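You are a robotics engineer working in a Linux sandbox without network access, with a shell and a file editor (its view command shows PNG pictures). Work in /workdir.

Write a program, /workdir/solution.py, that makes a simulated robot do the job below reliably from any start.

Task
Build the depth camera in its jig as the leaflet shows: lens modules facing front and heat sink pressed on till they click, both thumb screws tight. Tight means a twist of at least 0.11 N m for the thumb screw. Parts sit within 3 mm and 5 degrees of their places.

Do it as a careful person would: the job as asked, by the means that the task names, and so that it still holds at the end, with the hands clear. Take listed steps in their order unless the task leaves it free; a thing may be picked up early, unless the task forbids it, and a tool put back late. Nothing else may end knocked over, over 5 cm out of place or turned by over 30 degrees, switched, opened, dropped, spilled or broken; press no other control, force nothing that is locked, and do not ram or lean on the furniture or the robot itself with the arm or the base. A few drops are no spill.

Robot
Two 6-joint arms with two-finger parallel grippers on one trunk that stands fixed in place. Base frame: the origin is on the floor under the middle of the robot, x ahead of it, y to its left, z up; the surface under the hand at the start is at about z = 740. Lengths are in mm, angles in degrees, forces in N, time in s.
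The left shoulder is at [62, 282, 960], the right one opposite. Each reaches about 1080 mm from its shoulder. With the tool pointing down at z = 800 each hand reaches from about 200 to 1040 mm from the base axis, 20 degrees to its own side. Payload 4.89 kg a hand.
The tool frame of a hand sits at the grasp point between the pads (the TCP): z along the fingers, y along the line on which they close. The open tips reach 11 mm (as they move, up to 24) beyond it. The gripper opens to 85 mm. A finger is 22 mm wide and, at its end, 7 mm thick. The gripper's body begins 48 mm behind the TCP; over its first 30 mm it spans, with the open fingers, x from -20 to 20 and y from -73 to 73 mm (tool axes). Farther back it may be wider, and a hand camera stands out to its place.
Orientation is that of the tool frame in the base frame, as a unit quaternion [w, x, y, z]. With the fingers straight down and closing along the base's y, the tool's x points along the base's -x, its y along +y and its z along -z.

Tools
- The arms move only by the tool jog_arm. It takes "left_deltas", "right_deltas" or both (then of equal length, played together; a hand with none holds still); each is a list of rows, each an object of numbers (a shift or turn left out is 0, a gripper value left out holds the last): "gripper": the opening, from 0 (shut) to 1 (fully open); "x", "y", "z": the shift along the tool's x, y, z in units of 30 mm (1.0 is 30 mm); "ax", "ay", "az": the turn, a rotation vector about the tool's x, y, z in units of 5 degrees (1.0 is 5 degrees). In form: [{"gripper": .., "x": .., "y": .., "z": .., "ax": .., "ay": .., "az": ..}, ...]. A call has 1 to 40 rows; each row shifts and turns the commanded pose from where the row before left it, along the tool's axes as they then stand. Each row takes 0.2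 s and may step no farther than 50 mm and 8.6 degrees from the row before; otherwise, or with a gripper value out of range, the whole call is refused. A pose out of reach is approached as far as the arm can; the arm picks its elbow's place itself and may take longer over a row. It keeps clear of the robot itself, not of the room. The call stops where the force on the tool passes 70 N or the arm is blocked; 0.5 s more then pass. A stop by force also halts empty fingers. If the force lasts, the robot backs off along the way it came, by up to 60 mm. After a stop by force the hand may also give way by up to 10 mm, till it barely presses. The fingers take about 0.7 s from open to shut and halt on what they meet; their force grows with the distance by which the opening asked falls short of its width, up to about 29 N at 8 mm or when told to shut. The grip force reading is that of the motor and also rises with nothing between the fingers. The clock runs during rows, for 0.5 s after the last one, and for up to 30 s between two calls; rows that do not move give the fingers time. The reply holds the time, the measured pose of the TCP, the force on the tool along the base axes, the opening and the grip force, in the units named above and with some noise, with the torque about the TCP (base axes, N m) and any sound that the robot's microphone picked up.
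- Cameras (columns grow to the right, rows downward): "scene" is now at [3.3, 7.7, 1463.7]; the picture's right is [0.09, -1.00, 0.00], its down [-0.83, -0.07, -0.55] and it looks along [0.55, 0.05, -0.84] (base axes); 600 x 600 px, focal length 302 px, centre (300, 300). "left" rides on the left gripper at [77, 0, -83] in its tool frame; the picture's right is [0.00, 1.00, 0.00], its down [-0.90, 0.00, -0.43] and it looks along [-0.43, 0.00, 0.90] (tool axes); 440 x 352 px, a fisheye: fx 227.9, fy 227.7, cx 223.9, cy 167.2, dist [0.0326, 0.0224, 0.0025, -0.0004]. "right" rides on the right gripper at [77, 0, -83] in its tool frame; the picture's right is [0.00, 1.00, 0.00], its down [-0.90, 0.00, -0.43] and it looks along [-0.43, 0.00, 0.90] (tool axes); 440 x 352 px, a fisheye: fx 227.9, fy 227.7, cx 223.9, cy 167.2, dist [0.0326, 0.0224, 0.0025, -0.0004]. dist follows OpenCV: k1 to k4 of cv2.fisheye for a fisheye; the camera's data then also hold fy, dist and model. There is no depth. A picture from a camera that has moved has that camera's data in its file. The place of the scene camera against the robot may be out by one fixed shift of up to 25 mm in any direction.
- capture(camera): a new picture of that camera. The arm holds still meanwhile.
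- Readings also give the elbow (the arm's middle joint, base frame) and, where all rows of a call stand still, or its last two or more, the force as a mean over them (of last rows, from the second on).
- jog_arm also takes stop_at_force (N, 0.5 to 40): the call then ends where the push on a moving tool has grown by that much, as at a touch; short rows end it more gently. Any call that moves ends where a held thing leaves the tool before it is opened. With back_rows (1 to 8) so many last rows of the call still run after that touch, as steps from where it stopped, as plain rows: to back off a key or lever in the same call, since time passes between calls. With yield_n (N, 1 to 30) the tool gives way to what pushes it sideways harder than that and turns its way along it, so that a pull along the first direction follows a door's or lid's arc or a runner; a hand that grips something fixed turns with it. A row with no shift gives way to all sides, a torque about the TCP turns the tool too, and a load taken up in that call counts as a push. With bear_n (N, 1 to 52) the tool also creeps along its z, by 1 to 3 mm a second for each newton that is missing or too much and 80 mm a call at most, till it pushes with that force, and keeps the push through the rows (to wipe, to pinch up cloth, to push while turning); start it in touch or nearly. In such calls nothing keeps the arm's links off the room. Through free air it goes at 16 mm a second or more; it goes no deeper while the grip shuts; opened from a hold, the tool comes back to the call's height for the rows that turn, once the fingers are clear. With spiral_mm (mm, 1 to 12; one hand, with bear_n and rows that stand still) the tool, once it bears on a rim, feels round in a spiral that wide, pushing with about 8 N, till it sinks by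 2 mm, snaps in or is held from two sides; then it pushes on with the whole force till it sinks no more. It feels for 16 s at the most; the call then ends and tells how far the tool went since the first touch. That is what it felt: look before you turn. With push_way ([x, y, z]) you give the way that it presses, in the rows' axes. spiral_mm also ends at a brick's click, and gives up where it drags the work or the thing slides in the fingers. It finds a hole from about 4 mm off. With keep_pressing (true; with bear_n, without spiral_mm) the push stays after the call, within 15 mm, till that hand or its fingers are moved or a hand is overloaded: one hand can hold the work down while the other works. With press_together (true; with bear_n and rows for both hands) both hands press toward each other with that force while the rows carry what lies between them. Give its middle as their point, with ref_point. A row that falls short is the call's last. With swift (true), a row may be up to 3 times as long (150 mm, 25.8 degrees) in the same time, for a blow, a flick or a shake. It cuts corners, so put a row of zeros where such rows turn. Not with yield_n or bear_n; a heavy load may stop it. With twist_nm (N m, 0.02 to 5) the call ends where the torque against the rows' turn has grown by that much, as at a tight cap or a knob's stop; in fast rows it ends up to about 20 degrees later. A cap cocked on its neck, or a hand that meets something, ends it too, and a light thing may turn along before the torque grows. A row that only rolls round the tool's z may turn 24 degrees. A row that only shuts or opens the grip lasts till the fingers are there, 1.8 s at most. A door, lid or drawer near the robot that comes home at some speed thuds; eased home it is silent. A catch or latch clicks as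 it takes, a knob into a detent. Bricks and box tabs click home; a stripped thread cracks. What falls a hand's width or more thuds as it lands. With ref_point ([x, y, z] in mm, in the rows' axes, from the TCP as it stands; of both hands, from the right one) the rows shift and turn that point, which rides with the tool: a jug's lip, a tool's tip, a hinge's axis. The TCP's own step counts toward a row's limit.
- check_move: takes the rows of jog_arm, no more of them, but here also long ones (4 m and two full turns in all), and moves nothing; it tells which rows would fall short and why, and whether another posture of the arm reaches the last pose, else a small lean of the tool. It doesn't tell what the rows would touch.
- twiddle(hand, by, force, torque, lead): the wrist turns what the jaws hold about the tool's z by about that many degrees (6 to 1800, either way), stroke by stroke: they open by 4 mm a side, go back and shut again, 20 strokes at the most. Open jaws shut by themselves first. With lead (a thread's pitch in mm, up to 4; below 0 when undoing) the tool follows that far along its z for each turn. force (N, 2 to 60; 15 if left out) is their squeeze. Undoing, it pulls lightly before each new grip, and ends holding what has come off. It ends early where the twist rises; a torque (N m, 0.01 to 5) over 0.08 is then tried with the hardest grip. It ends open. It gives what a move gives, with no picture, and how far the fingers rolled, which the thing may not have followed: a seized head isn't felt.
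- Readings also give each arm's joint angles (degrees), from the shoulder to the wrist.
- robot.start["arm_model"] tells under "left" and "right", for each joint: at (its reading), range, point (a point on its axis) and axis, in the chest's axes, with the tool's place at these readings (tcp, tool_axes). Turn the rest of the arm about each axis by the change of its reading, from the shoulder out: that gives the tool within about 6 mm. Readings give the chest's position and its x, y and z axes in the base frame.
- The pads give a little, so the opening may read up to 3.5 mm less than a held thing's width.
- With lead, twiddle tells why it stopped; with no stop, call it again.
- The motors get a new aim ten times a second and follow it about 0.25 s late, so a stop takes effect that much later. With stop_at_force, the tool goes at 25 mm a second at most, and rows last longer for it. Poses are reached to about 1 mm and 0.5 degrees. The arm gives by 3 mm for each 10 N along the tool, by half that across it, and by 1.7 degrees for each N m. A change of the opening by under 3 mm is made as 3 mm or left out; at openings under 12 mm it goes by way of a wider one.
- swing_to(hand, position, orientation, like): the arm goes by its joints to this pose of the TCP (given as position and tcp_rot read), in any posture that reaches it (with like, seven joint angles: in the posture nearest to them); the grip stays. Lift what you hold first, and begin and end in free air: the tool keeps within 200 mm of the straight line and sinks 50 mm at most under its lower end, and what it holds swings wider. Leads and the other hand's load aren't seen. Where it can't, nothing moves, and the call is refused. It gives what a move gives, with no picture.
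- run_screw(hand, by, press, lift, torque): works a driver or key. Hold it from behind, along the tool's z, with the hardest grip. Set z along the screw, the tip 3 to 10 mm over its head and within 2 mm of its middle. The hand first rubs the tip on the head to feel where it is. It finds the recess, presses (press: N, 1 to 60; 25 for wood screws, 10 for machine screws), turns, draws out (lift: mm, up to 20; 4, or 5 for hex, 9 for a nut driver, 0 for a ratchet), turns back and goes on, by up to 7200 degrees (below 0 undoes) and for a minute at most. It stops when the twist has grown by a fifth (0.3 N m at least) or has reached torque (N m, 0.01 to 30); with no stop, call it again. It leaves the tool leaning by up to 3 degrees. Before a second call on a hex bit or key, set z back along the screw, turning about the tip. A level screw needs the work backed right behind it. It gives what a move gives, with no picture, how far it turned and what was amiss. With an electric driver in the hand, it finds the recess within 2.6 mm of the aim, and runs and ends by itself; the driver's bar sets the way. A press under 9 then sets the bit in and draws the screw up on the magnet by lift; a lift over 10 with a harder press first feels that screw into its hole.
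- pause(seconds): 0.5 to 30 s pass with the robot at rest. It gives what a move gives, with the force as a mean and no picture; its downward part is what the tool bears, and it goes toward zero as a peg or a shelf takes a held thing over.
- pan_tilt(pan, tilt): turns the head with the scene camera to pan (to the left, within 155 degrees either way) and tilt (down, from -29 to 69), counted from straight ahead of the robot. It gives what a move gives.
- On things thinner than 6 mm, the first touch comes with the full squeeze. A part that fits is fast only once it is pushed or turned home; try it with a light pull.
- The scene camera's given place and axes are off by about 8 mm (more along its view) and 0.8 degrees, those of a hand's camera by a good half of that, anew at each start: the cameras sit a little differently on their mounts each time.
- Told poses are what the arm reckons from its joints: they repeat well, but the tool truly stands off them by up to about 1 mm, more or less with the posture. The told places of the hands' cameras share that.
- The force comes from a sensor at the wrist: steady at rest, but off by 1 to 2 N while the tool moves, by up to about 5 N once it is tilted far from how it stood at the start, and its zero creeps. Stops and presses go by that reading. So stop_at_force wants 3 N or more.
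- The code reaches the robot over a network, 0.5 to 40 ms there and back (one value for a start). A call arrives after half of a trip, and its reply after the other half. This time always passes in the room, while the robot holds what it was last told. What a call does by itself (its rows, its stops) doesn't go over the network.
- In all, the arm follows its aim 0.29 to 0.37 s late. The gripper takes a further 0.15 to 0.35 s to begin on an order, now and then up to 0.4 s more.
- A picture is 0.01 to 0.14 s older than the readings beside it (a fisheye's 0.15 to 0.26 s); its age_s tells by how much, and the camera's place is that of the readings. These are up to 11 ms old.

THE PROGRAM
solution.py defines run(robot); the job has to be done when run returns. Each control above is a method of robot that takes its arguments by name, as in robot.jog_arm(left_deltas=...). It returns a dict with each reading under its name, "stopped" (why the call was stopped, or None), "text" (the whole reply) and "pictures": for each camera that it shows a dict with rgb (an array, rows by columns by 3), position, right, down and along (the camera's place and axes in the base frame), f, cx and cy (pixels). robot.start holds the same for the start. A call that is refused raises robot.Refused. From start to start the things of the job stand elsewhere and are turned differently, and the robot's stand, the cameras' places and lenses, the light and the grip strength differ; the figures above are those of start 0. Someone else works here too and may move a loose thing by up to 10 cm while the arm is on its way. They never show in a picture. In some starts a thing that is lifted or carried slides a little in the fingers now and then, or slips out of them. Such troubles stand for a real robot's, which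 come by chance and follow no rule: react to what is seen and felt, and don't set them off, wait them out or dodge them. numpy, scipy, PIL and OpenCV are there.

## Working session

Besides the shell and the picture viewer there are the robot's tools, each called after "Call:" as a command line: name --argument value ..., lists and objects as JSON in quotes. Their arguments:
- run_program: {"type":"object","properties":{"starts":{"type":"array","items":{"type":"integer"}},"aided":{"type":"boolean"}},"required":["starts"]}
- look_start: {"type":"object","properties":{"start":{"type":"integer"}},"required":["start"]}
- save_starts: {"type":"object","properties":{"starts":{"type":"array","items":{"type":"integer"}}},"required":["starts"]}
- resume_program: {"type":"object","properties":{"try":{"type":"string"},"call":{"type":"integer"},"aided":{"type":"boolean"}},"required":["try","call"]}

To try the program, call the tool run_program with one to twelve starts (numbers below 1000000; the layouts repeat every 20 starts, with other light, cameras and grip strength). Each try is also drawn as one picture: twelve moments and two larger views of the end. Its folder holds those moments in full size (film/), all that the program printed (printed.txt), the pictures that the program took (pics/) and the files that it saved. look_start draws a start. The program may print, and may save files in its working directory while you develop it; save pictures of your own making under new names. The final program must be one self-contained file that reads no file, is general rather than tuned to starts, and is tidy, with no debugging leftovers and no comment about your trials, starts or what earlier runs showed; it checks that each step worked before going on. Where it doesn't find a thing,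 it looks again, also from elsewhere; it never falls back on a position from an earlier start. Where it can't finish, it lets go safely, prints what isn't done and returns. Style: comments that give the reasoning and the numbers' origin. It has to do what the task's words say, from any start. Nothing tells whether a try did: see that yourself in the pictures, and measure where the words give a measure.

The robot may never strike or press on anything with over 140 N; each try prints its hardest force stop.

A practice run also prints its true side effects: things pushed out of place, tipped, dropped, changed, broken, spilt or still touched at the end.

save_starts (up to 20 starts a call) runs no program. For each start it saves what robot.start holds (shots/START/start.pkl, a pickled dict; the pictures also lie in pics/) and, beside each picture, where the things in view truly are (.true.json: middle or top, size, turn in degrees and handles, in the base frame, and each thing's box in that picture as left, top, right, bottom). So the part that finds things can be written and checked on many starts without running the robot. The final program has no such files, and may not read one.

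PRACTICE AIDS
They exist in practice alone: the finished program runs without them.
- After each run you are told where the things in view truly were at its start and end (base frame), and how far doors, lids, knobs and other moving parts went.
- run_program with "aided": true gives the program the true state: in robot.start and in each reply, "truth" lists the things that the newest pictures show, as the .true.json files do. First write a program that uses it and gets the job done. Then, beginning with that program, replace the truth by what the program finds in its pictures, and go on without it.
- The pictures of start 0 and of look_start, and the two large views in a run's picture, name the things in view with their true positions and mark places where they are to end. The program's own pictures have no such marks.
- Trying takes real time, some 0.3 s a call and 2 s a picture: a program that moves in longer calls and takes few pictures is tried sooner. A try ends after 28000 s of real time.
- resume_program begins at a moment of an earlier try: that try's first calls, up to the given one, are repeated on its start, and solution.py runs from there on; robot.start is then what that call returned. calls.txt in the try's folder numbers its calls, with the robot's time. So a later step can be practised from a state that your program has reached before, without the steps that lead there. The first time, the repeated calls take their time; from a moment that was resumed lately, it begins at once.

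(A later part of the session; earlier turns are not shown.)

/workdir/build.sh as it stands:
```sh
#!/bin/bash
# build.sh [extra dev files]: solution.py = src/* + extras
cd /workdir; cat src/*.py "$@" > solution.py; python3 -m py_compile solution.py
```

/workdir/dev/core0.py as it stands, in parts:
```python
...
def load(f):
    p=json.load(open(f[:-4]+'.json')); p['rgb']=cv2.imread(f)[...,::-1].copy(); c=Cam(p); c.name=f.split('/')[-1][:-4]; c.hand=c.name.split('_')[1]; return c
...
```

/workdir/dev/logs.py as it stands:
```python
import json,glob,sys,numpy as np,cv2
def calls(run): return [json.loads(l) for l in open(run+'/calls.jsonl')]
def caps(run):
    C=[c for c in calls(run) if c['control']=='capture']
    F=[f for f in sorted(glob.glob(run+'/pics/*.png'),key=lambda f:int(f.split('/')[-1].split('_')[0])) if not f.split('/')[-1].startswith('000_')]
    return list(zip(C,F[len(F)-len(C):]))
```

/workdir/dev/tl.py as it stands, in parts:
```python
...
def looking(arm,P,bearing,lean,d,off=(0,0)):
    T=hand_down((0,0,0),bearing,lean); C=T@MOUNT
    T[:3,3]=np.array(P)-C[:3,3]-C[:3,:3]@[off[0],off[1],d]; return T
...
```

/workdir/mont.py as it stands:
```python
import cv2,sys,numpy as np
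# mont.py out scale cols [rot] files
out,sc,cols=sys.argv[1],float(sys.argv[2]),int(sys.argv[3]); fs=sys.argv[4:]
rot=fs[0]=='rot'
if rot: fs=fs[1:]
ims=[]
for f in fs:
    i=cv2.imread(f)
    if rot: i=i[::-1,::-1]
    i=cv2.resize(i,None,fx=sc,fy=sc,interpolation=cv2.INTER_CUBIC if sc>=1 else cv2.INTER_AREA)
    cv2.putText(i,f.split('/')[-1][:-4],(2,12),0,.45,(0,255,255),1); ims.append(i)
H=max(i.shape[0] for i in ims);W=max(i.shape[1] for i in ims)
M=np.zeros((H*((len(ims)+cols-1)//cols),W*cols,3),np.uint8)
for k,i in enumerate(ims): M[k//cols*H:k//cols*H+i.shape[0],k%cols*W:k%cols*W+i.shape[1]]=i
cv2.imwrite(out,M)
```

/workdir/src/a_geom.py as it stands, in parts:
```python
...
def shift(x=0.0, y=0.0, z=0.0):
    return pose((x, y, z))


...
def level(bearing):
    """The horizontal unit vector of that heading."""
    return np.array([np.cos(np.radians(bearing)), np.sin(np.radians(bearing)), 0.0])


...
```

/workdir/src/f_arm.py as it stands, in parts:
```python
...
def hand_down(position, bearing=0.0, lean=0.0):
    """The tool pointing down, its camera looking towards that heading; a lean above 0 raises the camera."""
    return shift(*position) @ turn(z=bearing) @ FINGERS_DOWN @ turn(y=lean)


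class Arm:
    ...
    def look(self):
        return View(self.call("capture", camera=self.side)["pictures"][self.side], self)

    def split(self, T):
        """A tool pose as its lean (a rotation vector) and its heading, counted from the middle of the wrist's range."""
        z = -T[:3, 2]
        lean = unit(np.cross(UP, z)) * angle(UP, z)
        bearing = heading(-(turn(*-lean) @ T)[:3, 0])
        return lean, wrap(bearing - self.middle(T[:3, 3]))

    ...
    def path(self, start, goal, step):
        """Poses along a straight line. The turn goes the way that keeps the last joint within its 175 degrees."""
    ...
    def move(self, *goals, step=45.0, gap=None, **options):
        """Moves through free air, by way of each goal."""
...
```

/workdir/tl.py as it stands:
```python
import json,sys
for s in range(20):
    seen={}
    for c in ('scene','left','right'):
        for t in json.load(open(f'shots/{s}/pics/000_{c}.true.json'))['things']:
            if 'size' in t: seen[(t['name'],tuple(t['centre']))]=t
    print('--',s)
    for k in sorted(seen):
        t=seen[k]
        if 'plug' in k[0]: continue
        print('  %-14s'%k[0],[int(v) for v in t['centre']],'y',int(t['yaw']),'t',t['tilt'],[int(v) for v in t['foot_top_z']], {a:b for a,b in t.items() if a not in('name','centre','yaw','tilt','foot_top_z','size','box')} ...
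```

View /workdir/v/m.png

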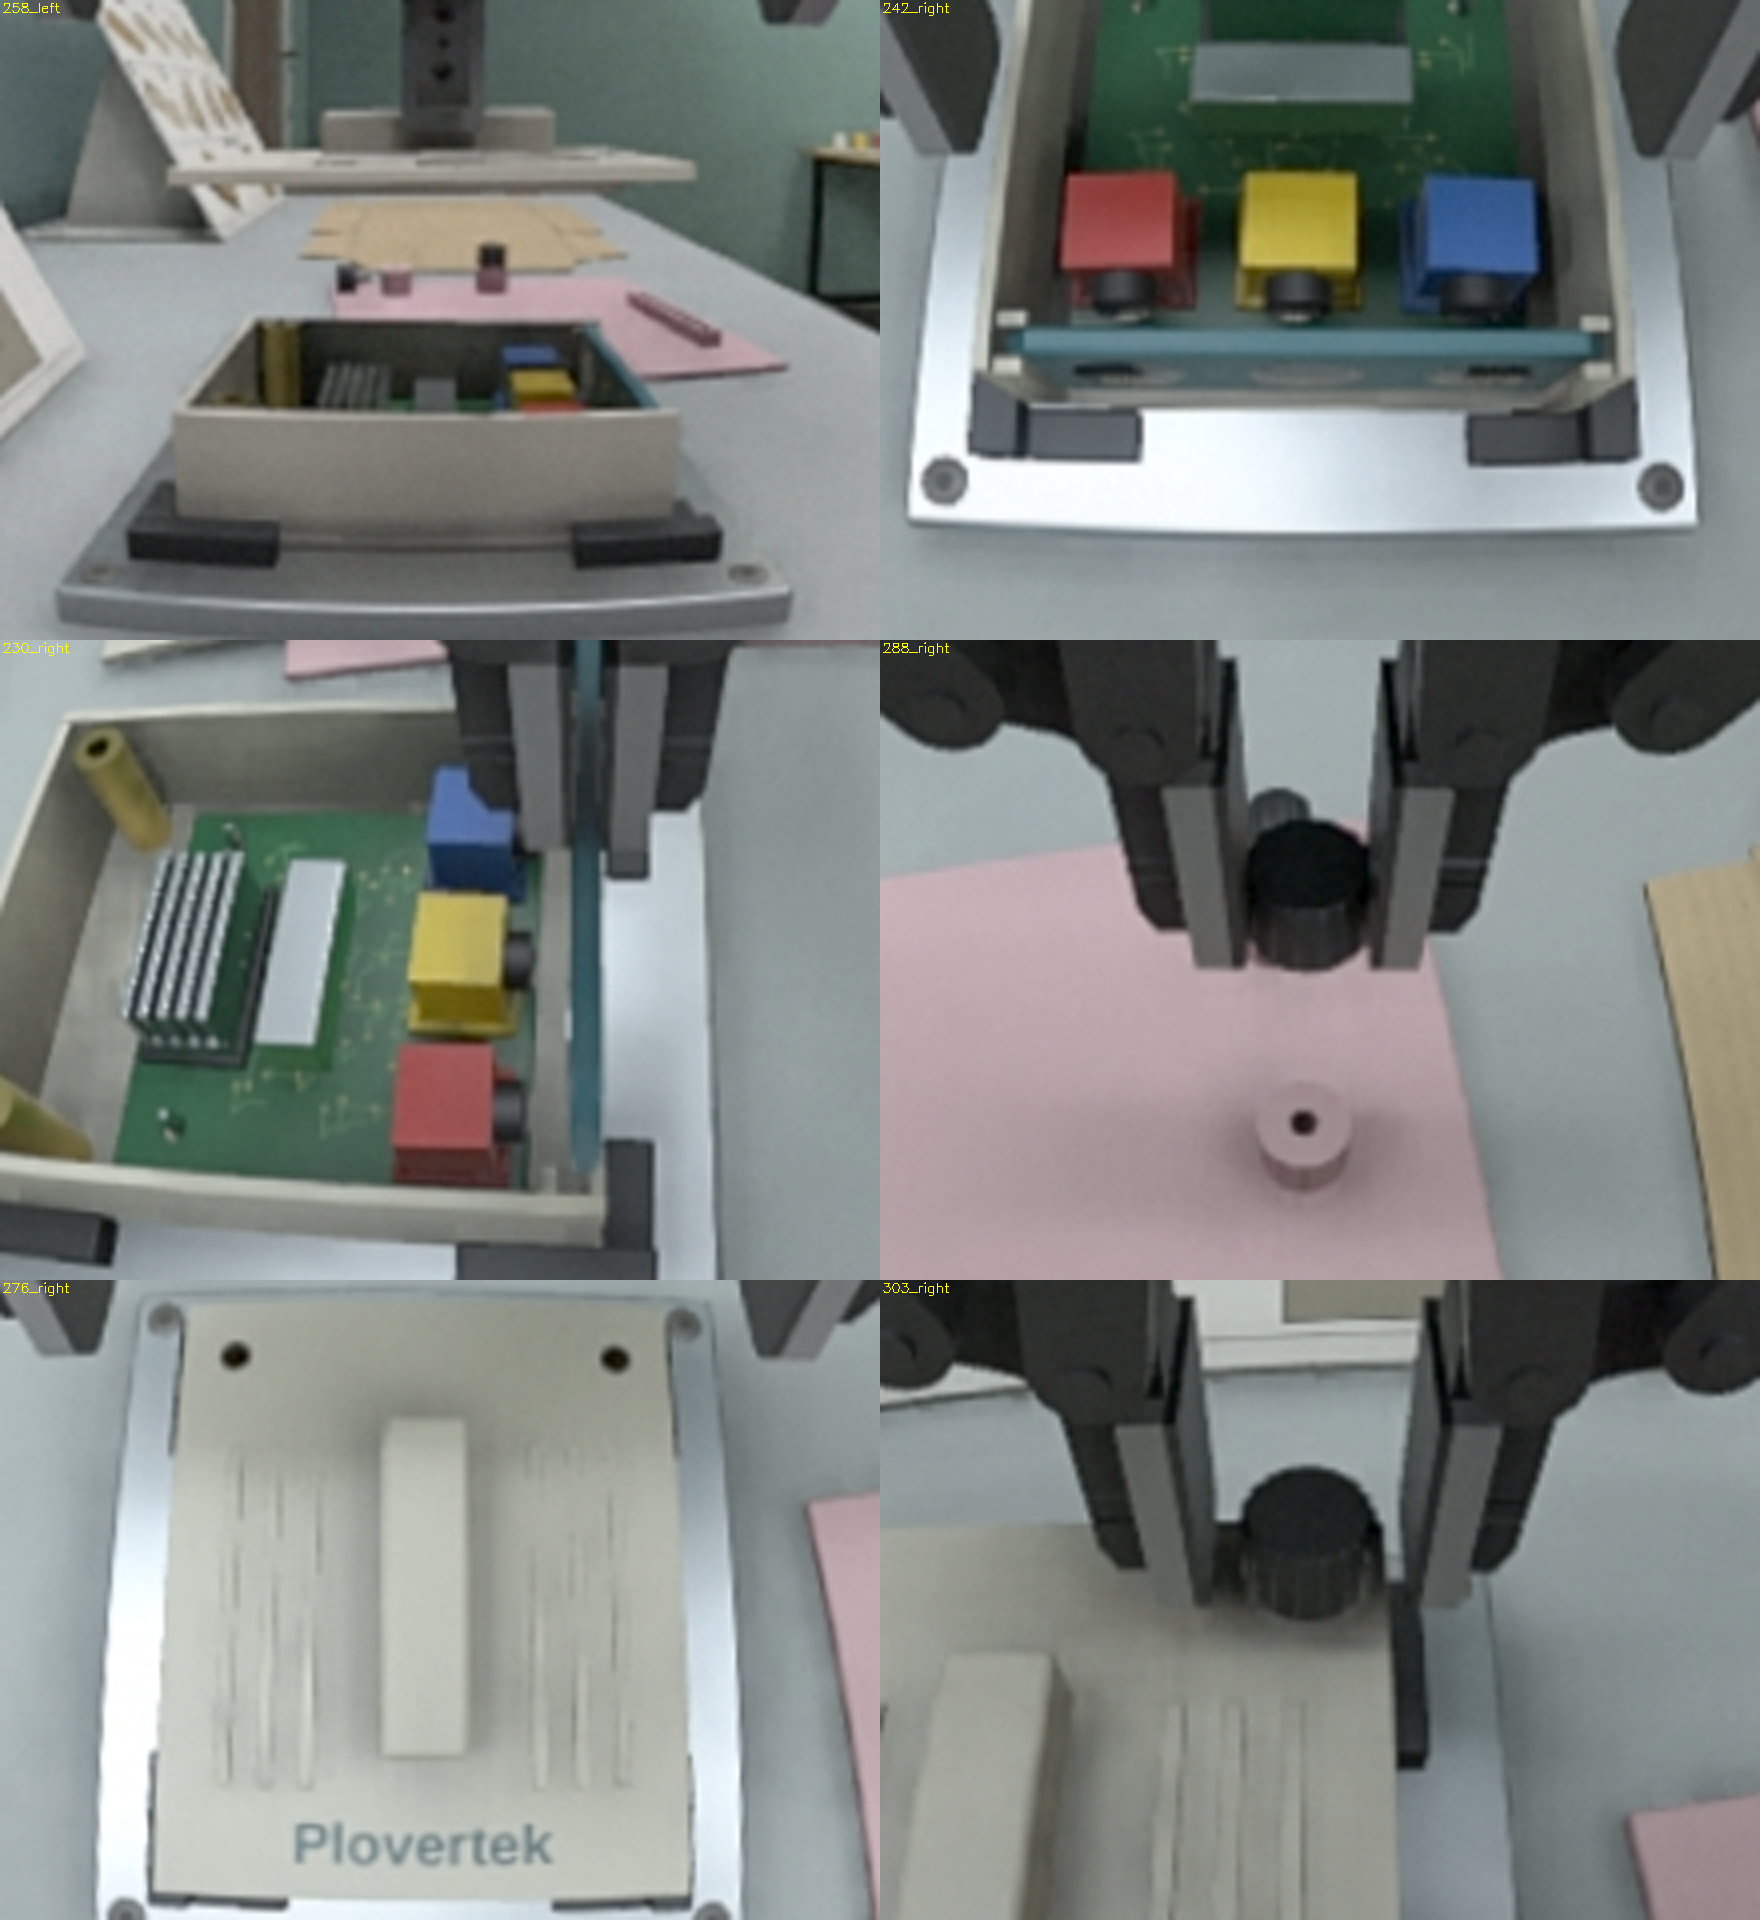

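```bash
cd /workdir && cat > /tmp/a.py <<'E'
import json,numpy as np
names={}
for s in range(20):
    seen={}
    for c in ('scene','left','right'):
        for t in json.load(open(f'shots/{s}/pics/000_{c}.true.json'))['things']:
            seen[(t['name'],str(t.get('centre')))]=t
    case=[t for t in seen.values() if t['name']=='camera case'][0]['centre']
    for k,t in seen.items():
        names.setdefault(t['name'],[]).append((s,t,case))
for n,l in names.items():
    print(n,len(l),l[0][1])
for n,l in names.items():
    if 'leaflet' in n or 'pad' in n and 0:
        for s,t,case in l: print(n,s,np.round(np.array(t['centre'])-case),t['size'],t['yaw'])
E
python3 /tmp/a.py | cut -c1-260; python3 mont.py v/m.png 0.8 4 shots/{4,5,12,13,0,10,14,15}/pics/000_scene.png; python3 - <<'E'
import pickle
s=pickle.load(open('/workdir/shots/0/start.pkl','rb'))
print(s.keys()); print(s['arm_model']); print(s['text'])
E
```

```text
circuit board 20 {'name': 'circuit board', 'centre': [773.0, 349.0, 751.0], 'size': [84.0, 82.0, 16.0], 'yaw': -80.0, 'tilt': 4, 'foot_top_z': [740.0, 763.0], 'box': [397, 198, 431, 229]}
face plate 20 {'name': 'face plate', 'centre': [554.0, -164.0, 761.0], 'size': [95.0, 4.0, 32.0], 'yaw': -93.0, 'tilt': 0, 'foot_top_z': [745.0, 776.0], 'box': [176, 117, 240, 127]}
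camera cover 20 {'name': 'camera cover', 'centre': [709.0, -136.0, 754.0], 'size': [103.0, 122.0, 20.0], 'yaw': 173.0, 'tilt': 3, 'foot_top_z': [740.0, 768.0], 'box': [192, 175, 263, 223]}
lens module 60 {'name': 'lens module', 'centre': [558.0, 3.0, 749.0], 'size': [18.0, 22.0, 19.0], 'yaw': 88.0, 'tilt': 0, 'foot_top_z': [740.0, 759.0], 'box': [302, 117, 318, 132]}
heat sink 20 {'name': 'heat sink', 'centre': [689.0, 344.0, 754.0], 'size': [36.0, 18.0, 18.0], 'yaw': -96.0, 'tilt': 0, 'foot_top_z': [745.0, 763.0], 'box': [419, 182, 436, 194]}
thumb screw 40 {'name': 'thumb screw', 'centre': [635.0, -251.0, 754.0], 'size': [18.0, 18.0, 23.0], 'yaw': -33.0, 'tilt': 90, 'foot_top_z': [741.0, 766.0], 'box': [155, 162, 169, 175]}
parts pad 40 {'name': 'parts pad', 'centre': [642.0, 283.0, 746.0], 'size': [230.0, 200.0, 13.0], 'yaw': -96.0, 'tilt': 0, 'foot_top_z': [740.0, 753.0], 'box': [359, 112, 458, 210]}
black plug 27 {'name': 'black plug', 'centre': [630.0, 509.0, 746.0], 'size': [13.0, 12.0, 50.0], 'yaw': -90.0, 'tilt': 90, 'foot_top_z': [740.0, 752.0], 'box': [466, 155, 476, 173]}
camera case 20 {'name': 'camera case', 'centre': [695.0, 30.0, 768.0], 'size': [103.0, 122.0, 36.0], 'yaw': -90.0, 'tilt': 0, 'foot_top_z': [750.0, 786.0], 'box': [282, 166, 350, 232]}
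black lead 13 {'name': 'black lead', 'centre': [537.0, 555.0, 743.0], 'corners': [[499.0, 590.0, 742.0], [500.0, 521.0, 742.0], [607.0, 509.0, 746.0], [607.0, 601.0, 746.0]], 'top_z': 746.0, 'box': [470, 107, 504, 158]}
treat box lid flap 14 {'name': 'treat box lid flap', 'centre': [660.0, -389.0, 741.0], 'handles': [[660.0, -377.0, 741.0]], 'moves': 'turns', 'axis': [1.0, 0.0, 0.0], 'pivot': [660.0, -409.0, 741.0], 'now': 0.0, 'shut_open': [90.0, 0.0], 'box': [81, 131, 116, 
green plug 4 {'name': 'green plug', 'centre': [580.0, 640.0, 746.0], 'size': [18.0, 12.0, 49.0], 'yaw': -90.0, 'tilt': 90, 'foot_top_z': [740.0, 752.0], 'box': [483, 122, 493, 140]}
camera leaflet 9 {'name': 'camera leaflet', 'centre': [950.0, -86.0, 873.0], 'size': [420.0, 193.0, 265.0], 'yaw': -83.0, 'tilt': 0, 'foot_top_z': [740.0, 1005.0], 'box': [191, 184, 429, 347]}
treat box lid 6 {'name': 'treat box lid', 'centre': [510.0, -440.0, 741.0], 'moves': 'turns', 'axis': [1.0, 0.0, 0.0], 'pivot': [510.0, -522.0, 741.0], 'now': 0.0, 'shut_open': [90.0, 0.0], 'box': [-12, 38, 95, 157]}
treat box right lid wing 2 {'name': 'treat box right lid wing', 'centre': [671.0, -387.0, 741.0], 'handles': [[684.0, -376.0, 741.0]], 'moves': 'turns', 'axis': [0.0, -1.0, 0.0], 'pivot': [652.0, -390.0, 741.0], 'now': 0.0, 'shut_open': [90.0, 0.0], 'box': [48
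treat box left lid wing 4 {'name': 'treat box left lid wing', 'centre': [549.0, -437.0, 741.0], 'handles': [[536.0, -426.0, 741.0]], 'moves': 'turns', 'axis': [0.0, 1.0, 0.0], 'pivot': [568.0, -440.0, 741.0], 'now': 0.0, 'shut_open': [90.0, 0.0], 'box': [54, 9
camera leaflet 2 [255. -66. 105.] [420.0, 193.0, 265.0] -83.0
camera leaflet 3 [266. -39. 105.] [420.0, 193.0, 265.0] -91.0
camera leaflet 5 [244.  83. 105.] [420.0, 193.0, 265.0] -97.0
camera leaflet 6 [229. -31. 105.] [420.0, 193.0, 265.0] -93.0
camera leaflet 8 [252. -45. 105.] [420.0, 193.0, 265.0] -93.0
camera leaflet 11 [258. -36. 105.] [420.0, 193.0, 265.0] -91.0
camera leaflet 17 [243.  75. 105.] [420.0, 193.0, 265.0] -95.0
camera leaflet 18 [255. -67. 105.] [420.0, 193.0, 265.0] -83.0
camera leaflet 19 [236.  77. 105.] [420.0, 193.0, 265.0] -86.0
dict_keys(['stopped', 'text', 'clock', 'left_position', 'left_tcp_rot', 'left_ft_force', 'left_torque', 'left_finger_gap', 'left_finger_force', 'left_joint angles', 'left_elbow', 'right_position', 'right_tcp_rot', 'right_ft_force', 'right_torque', 'right_finger_gap', 'right_finger_force', 'right_joint angles', 'right_elbow', 'chest position', 'chest axes', 'head pan, tilt', 'pictures', 'arm_model'])
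{'left': {'at': [-0.68, 0.02, 0.0, 112.85, 112.84, 89.98, -0.69], 'range': [[-170.0, 170.0], [-95.0, 112.0], [0.0, 0.0], [2.0, 164.0], [-66.0, 273.0], [-170.0, 170.0], [-175.0, 175.0]], 'point': [[60.0, 420.0, 0.0], [61.6, 282.0, 0.0], [61.6, 282.0, 0.0], [60.3, 413.0, 425.0], [421.4, 417.3, 272.7], [422.9, 290.3, 272.7], [522.9, 291.4, 172.6]], 'axis': [[0.0, 0.0, -1.0], [-0.0119, 0.9999, 0.0], [0.0, 0.0, 0.0], [-0.0119, 0.9999, 0.0], [0.0119, -0.9999, 0.0], [0.9999, 0.0119, -0.0004], [0.0004, 0.0004, 1.0]], 'slides': [False, False, False, False, False, False, False], 'tcp': [522.8, 291.4, 30.6], 'tool_axes': [[-1.0, 0.0002, 0.0004], [0.0002, 1.0, -0.0004], [-0.0004, -0.0004, -1.0]]}, 'right': {'at': [15.79, 8.69, 0.0, 98.72, 107.43, 90.0, 15.79], 'range': [[-170.0, 170.0], [-95.0, 112.0], [0.0, 0.0], [2.0, 164.0], [-66.0, 273.0], [-170.0, 170.0], [-175.0, 175.0]], 'point': [[60.0, -420.0, 0.0], [22.5, -287.2, 0.0], [22.5, -287.2, 0.0], [119.9, -395.8, 420.1], [479.8, -294.0, 302.8], [445.3, -171.8, 302.8], [541.6, -144.6, 202.9]], 'axis': [[0.0, 0.0, 1.0], [-0.2721, 0.9623, 0.0], [0.0, 0.0, 0.0], [-0.2721, 0.9623, 0.0], [0.2721, -0.9623, 0.0], [-0.9623, -0.2721, -0.0005], [0.0005, 0.0001, -1.0]], 'slides': [False, False, False, False, False, False, False], 'tcp': [541.6, -144.6, 60.8], 'tool_axes': [[-1.0, 0.0, -0.0005], [0.0, 1.0, 0.0001], [0.0005, 0.0001, -1.0]]}}
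clock: 0.0
left_position: [522.8, 291.5, 990.6]
left_tcp_rot: [0.0, 0.0, 1.0, 0.0]
left_ft_force: [0.0, 0.0, 0.0]
left_torque: [0.0, 0.0, 0.0]
left_finger_gap: 85.1
left_finger_force: 0.0
left_joint angles: [-0.7, 0.0, 0.0, 112.8, 112.8, 90.0, -0.7]
left_elbow: [60.0, 413.0, 1385.1]
right_position: [541.8, -144.6, 1021.1]
right_tcp_rot: [0.0, 0.0, 1.0, 0.0]
right_ft_force: [0.0, 0.0, 0.0]
right_torque: [0.0, 0.0, 0.0]
right_finger_gap: 85.1
right_finger_force: 0.2
right_joint angles: [15.8, 8.7, 0.0, 98.7, 107.4, 90.0, 15.8]
right_elbow: [120.1, -396.0, 1379.9]
chest position: [-0.0, 0.2, 959.9]
chest axes: [[1.0, 0.0, 0.0], [0.0, 1.0, 0.0], [0.0, 0.0, 1.0]]
head pan, tilt: [4.9, 56.8]
```

View /workdir/v/m.png

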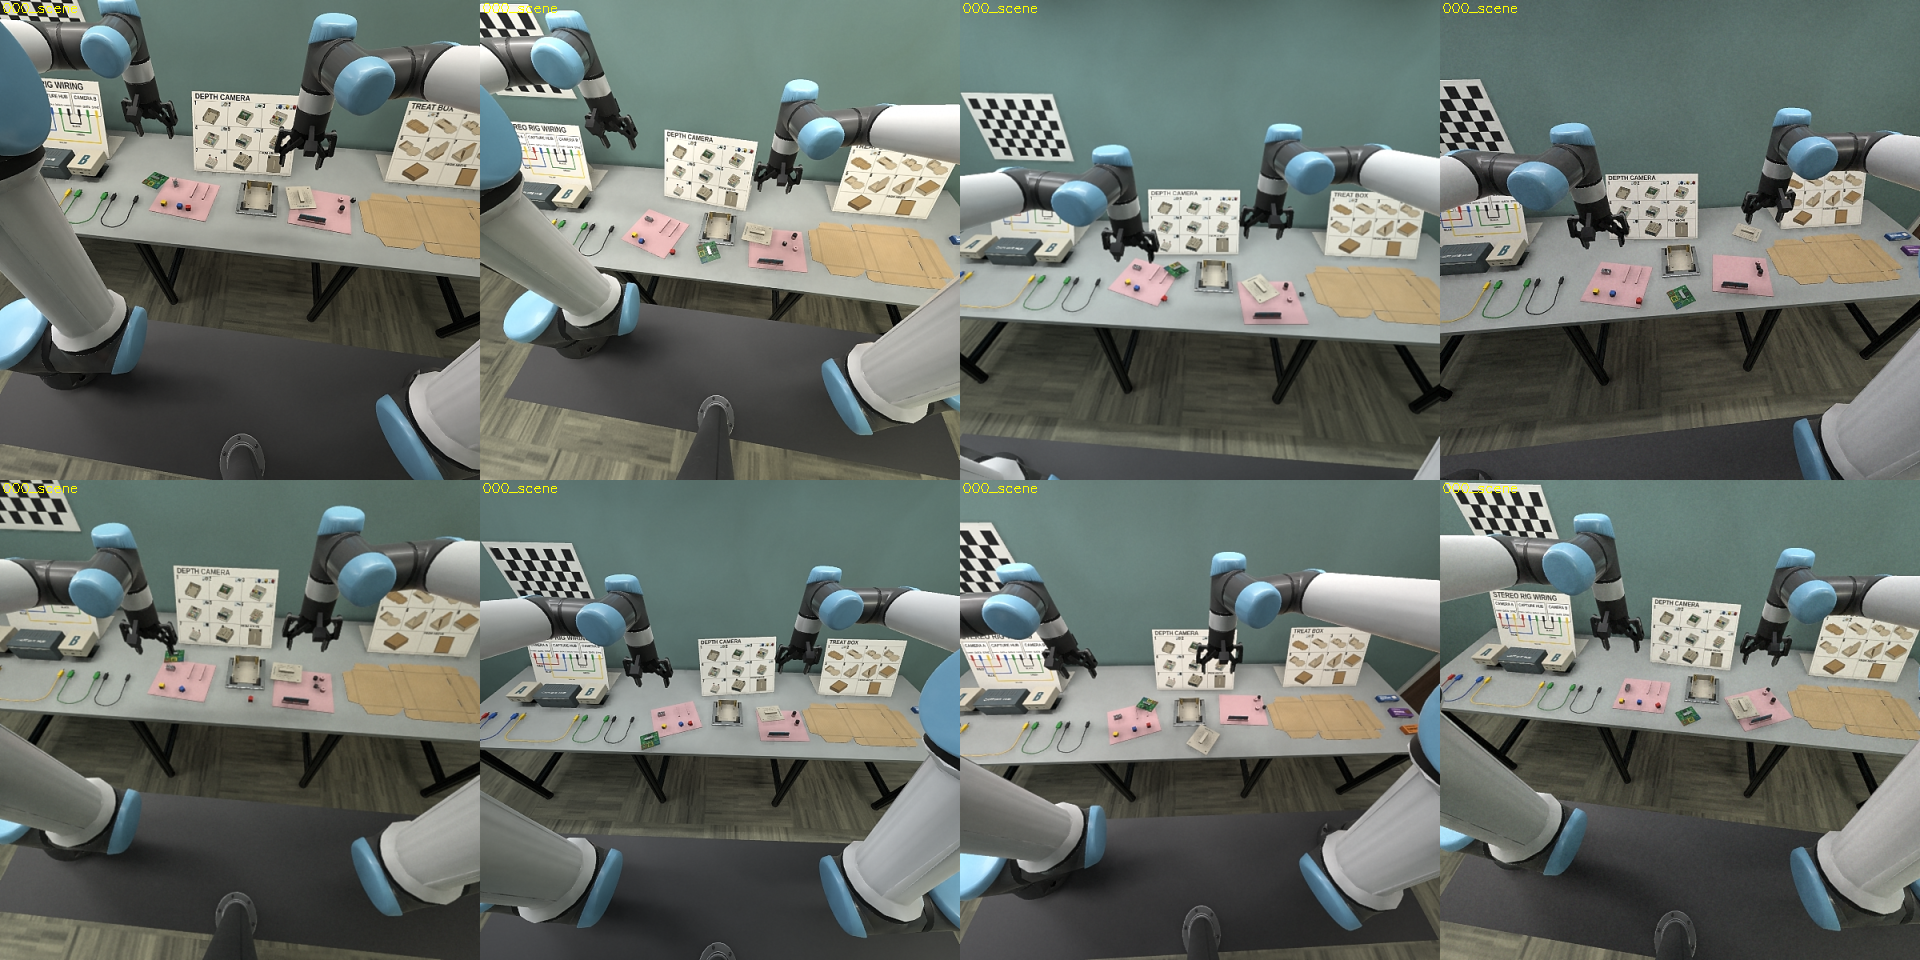

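```bash
cd /workdir
cat > dev/t3.py <<'E'
def run(robot):
    state=dict(robot.start); L,R=Arm(robot,'left',state),Arm(robot,'right',state)
    truth={}
    for t in robot.start['truth']: truth[t['name'],str(t.get('centre'))]=t
    tr=list(truth.values())
    C=np.array([t for t in tr if t['name']=='camera case'][0]['centre'],float)
    def shot(arm,T,tag,gap=None):
        s=arm.move(T,gap=gap); arm.tag=tag
        if s: print('STOP',tag,s)
        arm.look(); arm.tag=None
    def over(x,y): return looking(L,(x,y,1060),0,15,0)
    R.move(hand_down((420,-480,1000)))
    shot(L,over(600,30),'first')
    for arm in (L,R):
        k=arm.sign
        for b,l,z,g in ((90*k*-1,0,880,85),(0,0,880,85),(0,-25,850,20),(90*k,0,880,85)):
            T=hand_down(C*[1,1,0]+[0,0,z]+level(b)*(15 if l==0 else 0),b,l)
            shot(arm,T,'calib',g)
        shot(arm,over(C[0]-90,C[1]+k*140),'survey',85)
        shot(arm,over(C[0]-40,C[1]+k*330),'survey')
        names=('circuit board','lens module','heat sink') if k>0 else ('face plate','camera cover','thumb screw')
        order=1
        for t in [t for t in tr if t['name'] in names]:
            P=np.array(t['centre'],float); big=t['name'] in('circuit board','camera cover')
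            for b,l in ((-45,-15),(0,12),(45,-15))[::order]:
                T=looking(arm,P,b,l,185 if big else 170,(0,-15)); T[2,3]=max(T[2,3],815)
                shot(arm,T,'close:%s:%s'%(t['name'],t['centre']))
            order=-order
            if t['tilt']>17 and robot.start['clock']==0 and (t['name']=='lens module' or t['tilt']>100):
                for b in (-80,-25,25,80)[::order]:
                    T=looking(arm,P,b,-32,135,(0,-15)); T[2,3]=max(T[2,3],800)
                    arm.move(shift(z=40)@arm.aim,shift(z=40)@T)
                    shot(arm,T,'low:%s:%s'%(t['name'],t['centre']))
                arm.move(shift(z=50)@arm.aim); order=-order
        arm.move(shift(z=80)@arm.aim,hand_down((420,480*k,1000)))
E
./build.sh dev/dbg.py dev/tl.py dev/t3.py
```

```text
(no output)
```

Call:
run_program --starts '[5,4,12,13]' --aided true

```text
start 5: the program ran to its end; ended at 164 s after 109 calls; force stops 0; side effects: none; picture: runs/009_start5/film.png
truly, at the start (base frame, mm): circuit board middle [414.0, 105.0, 753.0], turned -153.0 degrees; face plate middle [395.0, -147.0, 761.0], turned -89.0 degrees; camera cover middle [535.0, -94.0, 754.0], turned 170.0 degrees; lens module middle [393.0, 252.0, 749.0], turned 1.0 degrees; lens module middle [453.0, 437.0, 754.0], turned -108.0 degrees; lens module middle [428.0, 393.0, 754.0], turned -4.0 degrees; heat sink middle [551.0, 405.0, 754.0], turned -108.0 degrees; thumb screw middle [492.0, -208.0, 756.0], turned -165.0 degrees; thumb screw middle [532.0, -250.0, 763.0], turned 91.0 degrees; parts pad middle [470.0, -176.0, 750.0], turned -89.0 degrees; camera case middle [545.0, 80.0, 768.0], turned -90.0 degrees; treat box lid flap middle [510.0, -339.0, 741.0],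 turned to 0.0 degrees (shut 90.0, open 0.0); parts pad middle [492.0, 356.0, 746.0], turned -108.0 degrees; black plug middle [480.0, 559.0, 746.0], turned -90.0 degrees; camera leaflet middle [789.0, 163.0, 873.0], turned -97.0 degrees; treat box lid middle [510.0, -440.0, 741.0], turned to 0.0 degrees (shut 90.0, open 0.0)
truly, at the end (base frame, mm): circuit board middle [414.0, 105.0, 753.0], turned -153.0 degrees; face plate middle [395.0, -147.0, 761.0], turned -89.0 degrees; camera cover middle [535.0, -94.0, 754.0], turned 170.0 degrees; lens module middle [393.0, 252.0, 749.0], turned 1.0 degrees; lens module middle [453.0, 437.0, 754.0], turned -108.0 degrees; lens module middle [428.0, 393.0, 754.0], turned -4.0 degrees; heat sink middle [551.0, 405.0, 754.0], turned -108.0 degrees; thumb screw middle [492.0, -208.0, 756.0], turned -165.0 degrees; thumb screw middle [532.0, -250.0, 763.0], turned 91.0 degrees; treat box left lid wing middle [399.0, -437.0, 741.0], turned to 0.0 degrees (shut 90.0, open 0.0); treat box left back ear middle [390.0, -546.0, 741.0], turned to 0.0 degrees (shut 90.0, open 0.0); black plug middle [480.0, 559.0, 746.0], turned -90.0 degrees; treat box lid middle [510.0, -440.0, 741.0], turned to 0.0 degrees (shut 90.0, open 0.0); treat box back wall middle [510.0, -546.0, 741.0], turned to -0.0 degrees (shut 90.0, open 0.0); black lead middle [387.0, 605.0, 743.0]; parts pad middle [492.0, 356.0, 746.0], turned -108.0 degrees
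truly, parts that move: treat box lid flap turns from 90 (shut) to 0 (open) degrees: 0 at the start, 0 to 0 on the way, 0 at the end; treat box lid turns from 90 (shut) to 0 (open) degrees: 0 at the start, 0 to 0 on the way, 0 at the end; treat box left lid wing turns from 90 (shut) to 0 (open) degrees: 0 at the start, 0 to 0 on the way, 0 at the end; treat box left back ear turns from 90 (shut) to 0 (open) degrees: 0 at the start, 0 to 0 on the way, 0 at the end; treat box back wall turns from 90 (shut) to 0 (open) degrees: -0 at the start, -0 to -0 on the way, -0 at the end; treat box left side turns from 90 (shut) to 0 (open) degrees: 0 at the start, 0 to 0 on the way, 0 at the end; treat box right lid wing turns from 90 (shut) to 0 (open) degrees: 0 at the start, 0 to 0 on the way, 0 at the end
   >> 49.1 left hand out of reach, approached as far as the arm can: row 9 (row 9: the arm would meet the robot's body; short by 0.0 mm and 3.0 degrees)
   >> 50.0 left hand out of reach, approached as far as the arm can: row 1 (row 1: the arm would meet the robot's body; short by 10.0 mm and 5.0 degrees)

start 4: the program ran to its end; ended at 143 s after 96 calls; force stops 0; side effects: none; picture: runs/009_start4/film.png
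truly, at the start (base frame, mm): circuit board middle [750.0, 469.0, 751.0], turned -114.0 degrees; face plate middle [604.0, -177.0, 761.0], turned -96.0 degrees; camera cover middle [721.0, -138.0, 755.0], turned -80.0 degrees; lens module middle [601.0, 288.0, 754.0], turned -81.0 degrees; lens module middle [612.0, 388.0, 754.0], turned -97.0 degrees; lens module middle [605.0, 324.0, 754.0], turned -97.0 degrees; heat sink middle [733.0, 375.0, 754.0], turned -154.0 degrees; thumb screw middle [667.0, -289.0, 763.0], turned 84.0 degrees; thumb screw middle [731.0, -346.0, 754.0], turned 63.0 degrees; parts pad middle [667.0, 316.0, 746.0], turned -97.0 degrees; black plug middle [630.0, 509.0, 746.0], turned -90.0 degrees; camera case middle [695.0, 30.0, 768.0], turned -90.0 degrees; parts pad middle [675.0, -214.0, 750.0], turned -96.0 degrees; black lead middle [537.0, 555.0, 743.0]; black plug middle [630.0, 601.0, 746.0], turned -90.0 degrees; green plug middle [630.0, 640.0, 746.0], turned -90.0 degrees
truly, at the end (base frame, mm): circuit board middle [750.0, 469.0, 751.0], turned -114.0 degrees; face plate middle [604.0, -177.0, 761.0], turned -96.0 degrees; camera cover middle [721.0, -138.0, 755.0], turned -80.0 degrees; lens module middle [601.0, 288.0, 754.0], turned -81.0 degrees; lens module middle [612.0, 388.0, 754.0], turned -97.0 degrees; lens module middle [605.0, 324.0, 754.0], turned -97.0 degrees; heat sink middle [733.0, 375.0, 754.0], turned -154.0 degrees; thumb screw middle [667.0, -289.0, 763.0], turned 84.0 degrees; thumb screw middle [731.0, -346.0, 754.0], turned 63.0 degrees; treat box left lid wing middle [549.0, -487.0, 741.0], turned to 0.0 degrees (shut 90.0, open 0.0); black lead middle [537.0, 555.0, 743.0]; treat box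 left back ear middle [540.0, -596.0, 741.0], turned to 0.0 degrees (shut 90.0, open 0.0); black plug middle [630.0, 509.0, 746.0], turned -90.0 degrees; black plug middle [630.0, 601.0, 746.0], turned -90.0 degrees; treat box lid middle [660.0, -490.0, 741.0], turned to 0.0 degrees (shut 90.0, open 0.0); treat box left side middle [539.0, -707.0, 741.0], turned to 0.0 degrees (shut 90.0, open 0.0)
truly, parts that move: treat box left lid wing turns from 90 (shut) to 0 (open) degrees: 0 at the start, 0 to 0 on the way, 0 at the end; treat box left back ear turns from 90 (shut) to 0 (open) degrees: 0 at the start, 0 to 0 on the way, 0 at the end; treat box lid turns from 90 (shut) to 0 (open) degrees: 0 at the start, 0 to 0 on the way, 0 at the end; treat box left side turns from 90 (shut) to 0 (open) degrees: 0 at the start, 0 to 0 on the way, 0 at the end; treat box lid flap turns from 90 (shut) to 0 (open) degrees: 0 at the start, 0 to 0 on the way, 0 at the end; treat box right lid wing turns from 90 (shut) to 0 (open) degrees: 0 at the start, 0 to 0 on the way, 0 at the end; treat box back wall turns from 90 (shut) to 0 (open) degrees: -0 at the start, -0 to -0 on the way, -0 at the end; treat box right back ear turns from 90 (shut) to 0 (open) degrees: 0 at the start, 0 to 0 on the way, 0 at the end

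start 12: the program ran to its end; ended at 139 s after 96 calls; force stops 0; side effects: none; picture: runs/009_start12/film.png
truly, at the start (base frame, mm): circuit board middle [773.0, 144.0, 756.0], turned 138.0 degrees; face plate middle [554.0, -214.0, 761.0], turned -86.0 degrees; camera cover middle [688.0, -207.0, 755.0], turned 121.0 degrees; lens module middle [610.0, 168.0, 750.0], turned -22.0 degrees; lens module middle [679.0, 332.0, 754.0], turned -152.0 degrees; lens module middle [649.0, 287.0, 754.0], turned -108.0 degrees; heat sink middle [767.0, 317.0, 754.0], turned -108.0 degrees; thumb screw middle [668.0, -372.0, 749.0], turned -174.0 degrees; thumb screw middle [695.0, -309.0, 763.0], turned 94.0 degrees; parts pad middle [630.0, -238.0, 750.0], turned -86.0 degrees; parts pad middle [708.0, 268.0, 746.0], turned -108.0 degrees; camera case middle [745.0, -20.0, 768.0], turned -90.0 degrees; black plug middle [680.0, 459.0, 746.0], turned -90.0 degrees; black lead middle [587.0, 505.0, 743.0]; treat box lid flap middle [710.0, -439.0, 741.0], turned to 0.0 degrees (shut 90.0, open 0.0)
truly, at the end (base frame, mm): circuit board middle [773.0, 144.0, 756.0], turned 138.0 degrees; face plate middle [554.0, -214.0, 761.0], turned -86.0 degrees; camera cover middle [688.0, -207.0, 755.0], turned 121.0 degrees; lens module middle [610.0, 168.0, 750.0], turned -22.0 degrees; lens module middle [679.0, 332.0, 754.0], turned -152.0 degrees; lens module middle [649.0, 287.0, 754.0], turned -108.0 degrees; heat sink middle [767.0, 317.0, 754.0], turned -108.0 degrees; thumb screw middle [668.0, -372.0, 749.0], turned -174.0 degrees; thumb screw middle [695.0, -309.0, 763.0], turned 94.0 degrees; black lead middle [587.0, 505.0, 743.0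]; treat box left lid wing middle [599.0, -537.0, 741.0], turned to 0.0 degrees (shut 90.0, open 0.0); treat box left back ear middle [590.0, -646.0, 741.0], turned to 0.0 degrees (shut 90.0, open 0.0); black plug middle [680.0, 459.0, 746.0], turned -90.0 degrees; black plug middle [680.0, 551.0, 746.0], turned -90.0 degrees; green plug middle [680.0, 590.0, 746.0], turned -90.0 degrees; treat box lid flap middle [710.0, -439.0, 741.0], turned to 0.0 degrees (shut 90.0, open 0.0)
truly, parts that move: treat box lid flap turns from 90 (shut) to 0 (open) degrees: 0 at the start, 0 to 0 on the way, 0 at the end; treat box left lid wing turns from 90 (shut) to 0 (open) degrees: 0 at the start, 0 to 0 on the way, 0 at the end; treat box left back ear turns from 90 (shut) to 0 (open) degrees: 0 at the start, 0 to 0 on the way, 0 at the end; treat box lid turns from 90 (shut) to 0 (open) degrees: 0 at the start, 0 to 0 on the way, 0 at the end; treat box left side turns from 90 (shut) to 0 (open) degrees: 0 at the start, 0 to 0 on the way, 0 at the end; treat box right lid wing turns from 90 (shut) to 0 (open) degrees: 0 at the start, 0 to 0 on the way, 0 at the end; treat box back wall turns from 90 (shut) to 0 (open) degrees: -0 at the start, -0 to -0 on the way, -0 at the end

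start 13: the program ran to its end; ended at 120 s after 83 calls; force stops 0; side effects: none; picture: runs/009_start13/film.png
truly, at the start (base frame, mm): circuit board middle [565.0, -59.0, 748.0], turned -157.0 degrees; face plate middle [585.0, -269.0, 761.0], turned -101.0 degrees; camera cover middle [908.0, -418.0, 750.0], turned -34.0 degrees; lens module middle [553.0, 94.0, 754.0], turned 80.0 degrees; lens module middle [603.0, 258.0, 754.0], turned -103.0 degrees; lens module middle [589.0, 195.0, 754.0], turned -103.0 degrees; heat sink middle [704.0, 235.0, 754.0], turned -103.0 degrees; thumb screw middle [637.0, -386.0, 763.0], turned 79.0 degrees; thumb screw middle [672.0, -392.0, 754.0], turned 78.0 degrees; parts pad middle [652.0, -313.0, 750.0], turned -101.0 degrees; parts pad middle [650.0, 180.0, 746.0], turned -103.0 degrees; treat box lid flap middle [710.0, -489.0, 741.0], turned to 0.0 degrees (shut 90.0, open 0.0); treat box left lid wing middle [600.0, -587.0, 741.0], turned to 0.0 degrees (shut 90.0, open 0.0); camera case middle [745.0, -70.0, 768.0], turned -90.0 degrees; black plug middle [680.0, 409.0, 746.0], turned -90.0 degrees; treat box lid middle [710.0, -590.0, 741.0], turned to 0.0 degrees (shut 90.0, open 0.0)
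truly, at the end (base frame, mm): circuit board middle [565.0, -59.0, 748.0], turned -157.0 degrees; face plate middle [585.0, -269.0, 761.0], turned -101.0 degrees; camera cover middle [908.0, -418.0, 750.0], turned -34.0 degrees; lens module middle [553.0, 94.0, 754.0], turned 80.0 degrees; lens module middle [603.0, 258.0, 754.0], turned -103.0 degrees; lens module middle [658.0, 244.0, 754.0], turned -109.0 degrees; heat sink middle [704.0, 235.0, 754.0], turned -103.0 degrees; thumb screw middle [637.0, -386.0, 763.0], turned 79.0 degrees; thumb screw middle [672.0, -392.0, 754.0], turned 78.0 degrees; black lead middle [587.0, 455.0, 743.0]; treat box left lid wing middle [600.0, -587.0, 741.0], turned to 0.0 degrees (shut 90.0, open 0.0); black plug middle [680.0, 501.0, 746.0], turned -90.0 degrees; green plug middle [679.0, 540.0, 746.0], turned -90.0 degrees; black plug middle [680.0, 409.0, 746.0], turned -90.0 degrees; treat box left back ear middle [590.0, -696.0, 741.0], turned to 0.0 degrees (shut 90.0, open 0.0); parts pad middle [652.0, -313.0, 750.0], turned -101.0 degrees
truly, parts that move: treat box lid flap turns from 90 (shut) to 0 (open) degrees: 0 at the start, 0 to 0 on the way, 0 at the end; treat box left lid wing turns from 90 (shut) to 0 (open) degrees: 0 at the start, 0 to 0 on the way, 0 at the end; treat box lid turns from 90 (shut) to 0 (open) degrees: 0 at the start, 0 to 0 on the way, 0 at the end; treat box left back ear turns from 90 (shut) to 0 (open) degrees: 0 at the start, 0 to 0 on the way, 0 at the end; treat box right lid wing turns from 90 (shut) to 0 (open) degrees: 0 at the start, 0 to 0 on the way, 0 at the end; treat box right back ear turns from 90 (shut) to 0 (open) degrees: 0 at the start, 0 to 0 on the way, 0 at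 the end; treat box back wall turns from 90 (shut) to 0 (open) degrees: -0 at the start, -0 to -0 on the way, -0 at the end
   >> 98.5 right hand out of reach, approached as far as the arm can: row 9 (row 9: joint 3 at its end (1 is at the shoulder); short by 5.0 mm and 5.0 degrees)
```

```bash
cd /workdir && python3 - <<'E'
import sys; sys.path.insert(0,'dev')
from logs import *
for s in (5,4,12,13):
    print(s,[(c['tag'][:9],f.split('/')[-1][:3]) for c,f in caps(f'runs/009_start{s}') if c['tag'][:3] in('low','fir','sur')])
c=[c for c in calls('runs/009_start13') if c['control']=='capture']
for k in c: print(k['tag'],[t['centre'] for t in k.get('truth',[]) if t['name']=='lens module'])
E
```

```text
5 [('first', '004'), ('survey', '016'), ('survey', '019'), ('low:lens ', '037'), ('low:lens ', '040'), ('low:lens ', '044'), ('low:lens ', '048'), ('survey', '084'), ('survey', '087'), ('low:thumb', '112'), ('low:thumb', '115'), ('low:thumb', '119'), ('low:thumb', '122')]
4 [('first', '004'), ('survey', '016'), ('survey', '019'), ('survey', '069'), ('survey', '071'), ('low:thumb', '103'), ('low:thumb', '107'), ('low:thumb', '110'), ('low:thumb', '114')]
12 [('first', '004'), ('survey', '016'), ('survey', '019'), ('low:lens ', '037'), ('low:lens ', '041'), ('low:lens ', '044'), ('low:lens ', '048'), ('survey', '085'), ('survey', '087')]
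13 [('first', '003'), ('survey', '016'), ('survey', '018'), ('survey', '068'), ('survey', '070')]
first [[553.0, 94.0, 754.0], [603.0, 258.0, 754.0], [589.0, 195.0, 754.0]]
calib [[553.0, 94.0, 754.0], [603.0, 258.0, 754.0], [589.0, 195.0, 754.0]]
calib [[553.0, 94.0, 754.0], [603.0, 258.0, 754.0], [589.0, 195.0, 754.0]]
calib [[553.0, 94.0, 754.0], [603.0, 258.0, 754.0], [589.0, 195.0, 754.0]]
calib [[553.0, 94.0, 754.0], [603.0, 258.0, 754.0], [589.0, 195.0, 754.0]]
survey [[553.0, 94.0, 754.0], [603.0, 258.0, 754.0], [589.0, 195.0, 754.0]]
survey [[553.0, 94.0, 754.0], [603.0, 258.0, 754.0], [589.0, 195.0, 754.0]]
close:circuit board:[565.0, -59.0, 748.0] [[553.0, 94.0, 754.0], [603.0, 258.0, 754.0], [589.0, 195.0, 754.0]]
close:circuit board:[565.0, -59.0, 748.0] [[553.0, 94.0, 754.0], [603.0, 258.0, 754.0], [589.0, 195.0, 754.0]]
close:circuit board:[565.0, -59.0, 748.0] [[553.0, 94.0, 754.0], [603.0, 258.0, 754.0], [589.0, 195.0, 754.0]]
close:lens module:[553.0, 94.0, 754.0] [[553.0, 94.0, 754.0], [603.0, 258.0, 754.0], [589.0, 195.0, 754.0]]
close:lens module:[553.0, 94.0, 754.0] [[553.0, 94.0, 754.0], [603.0, 258.0, 754.0], [589.0, 195.0, 754.0]]
close:lens module:[553.0, 94.0, 754.0] [[553.0, 94.0, 754.0], [603.0, 258.0, 754.0], [589.0, 195.0, 754.0]]
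close:lens module:[603.0, 258.0, 754.0] [[553.0, 94.0, 754.0], [603.0, 258.0, 754.0], [589.0, 195.0, 754.0]]
close:lens module:[603.0, 258.0, 754.0] [[553.0, 94.0, 754.0], [603.0, 258.0, 754.0], [589.0, 195.0, 754.0]]
close:lens module:[603.0, 258.0, 754.0] [[553.0, 94.0, 754.0], [603.0, 258.0, 754.0], [589.0, 195.0, 754.0]]
close:lens module:[589.0, 195.0, 754.0] [[553.0, 94.0, 754.0], [603.0, 258.0, 754.0], [589.0, 195.0, 754.0]]
close:lens module:[589.0, 195.0, 754.0] [[553.0, 94.0, 754.0], [603.0, 258.0, 754.0], [589.0, 195.0, 754.0]]
close:lens module:[589.0, 195.0, 754.0] [[553.0, 94.0, 754.0], [603.0, 258.0, 754.0], [658.0, 244.0, 754.0]]
close:heat sink:[704.0, 235.0, 754.0] [[553.0, 94.0, 754.0], [603.0, 258.0, 754.0], [658.0, 244.0, 754.0]]
close:heat sink:[704.0, 235.0, 754.0] [[553.0, 94.0, 754.0], [603.0, 258.0, 754.0], [658.0, 244.0, 754.0]]
close:heat sink:[704.0, 235.0, 754.0] [[553.0, 94.0, 754.0], [603.0, 258.0, 754.0], [658.0, 244.0, 754.0]]
calib [[553.0, 94.0, 754.0], [603.0, 258.0, 754.0], [658.0, 244.0, 754.0]]
calib [[553.0, 94.0, 754.0], [603.0, 258.0, 754.0], [658.0, 244.0, 754.0]]
calib [[553.0, 94.0, 754.0], [603.0, 258.0, 754.0], [658.0, 244.0, 754.0]]
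calib [[553.0, 94.0, 754.0], [603.0, 258.0, 754.0], [658.0, 244.0, 754.0]]
survey [[553.0, 94.0, 754.0], [603.0, 258.0, 754.0], [658.0, 244.0, 754.0]]
survey [[553.0, 94.0, 754.0], [603.0, 258.0, 754.0], [658.0, 244.0, 754.0]]
close:face plate:[585.0, -269.0, 761.0] [[553.0, 94.0, 754.0], [603.0, 258.0, 754.0], [658.0, 244.0, 754.0]]
close:face plate:[585.0, -269.0, 761.0] [[553.0, 94.0, 754.0], [603.0, 258.0, 754.0], [658.0, 244.0, 754.0]]
close:face plate:[585.0, -269.0, 761.0] [[553.0, 94.0, 754.0], [603.0, 258.0, 754.0], [658.0, 244.0, 754.0]]
close:camera cover:[908.0, -418.0, 750.0] [[553.0, 94.0, 754.0], [603.0, 258.0, 754.0], [658.0, 244.0, 754.0]]
close:camera cover:[908.0, -418.0, 750.0] [[553.0, 94.0, 754.0], [603.0, 258.0, 754.0], [658.0, 244.0, 754.0]]
close:camera cover:[908.0, -418.0, 750.0] [[553.0, 94.0, 754.0], [603.0, 258.0, 754.0], [658.0, 244.0, 754.0]]
close:thumb screw:[637.0, -386.0, 763.0] [[553.0, 94.0, 754.0], [603.0, 258.0, 754.0], [658.0, 244.0, 754.0]]
close:thumb screw:[637.0, -386.0, 763.0] [[553.0, 94.0, 754.0], [603.0, 258.0, 754.0], [658.0, 244.0, 754.0]]
close:thumb screw:[637.0, -386.0, 763.0] [[553.0, 94.0, 754.0], [603.0, 258.0, 754.0], [658.0, 244.0, 754.0]]
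close:thumb screw:[672.0, -392.0, 754.0] [[553.0, 94.0, 754.0], [603.0, 258.0, 754.0], [658.0, 244.0, 754.0]]
close:thumb screw:[672.0, -392.0, 754.0] [[553.0, 94.0, 754.0], [603.0, 258.0, 754.0], [658.0, 244.0, 754.0]]
close:thumb screw:[672.0, -392.0, 754.0] [[553.0, 94.0, 754.0], [603.0, 258.0, 754.0], [658.0, 244.0, 754.0]]
```

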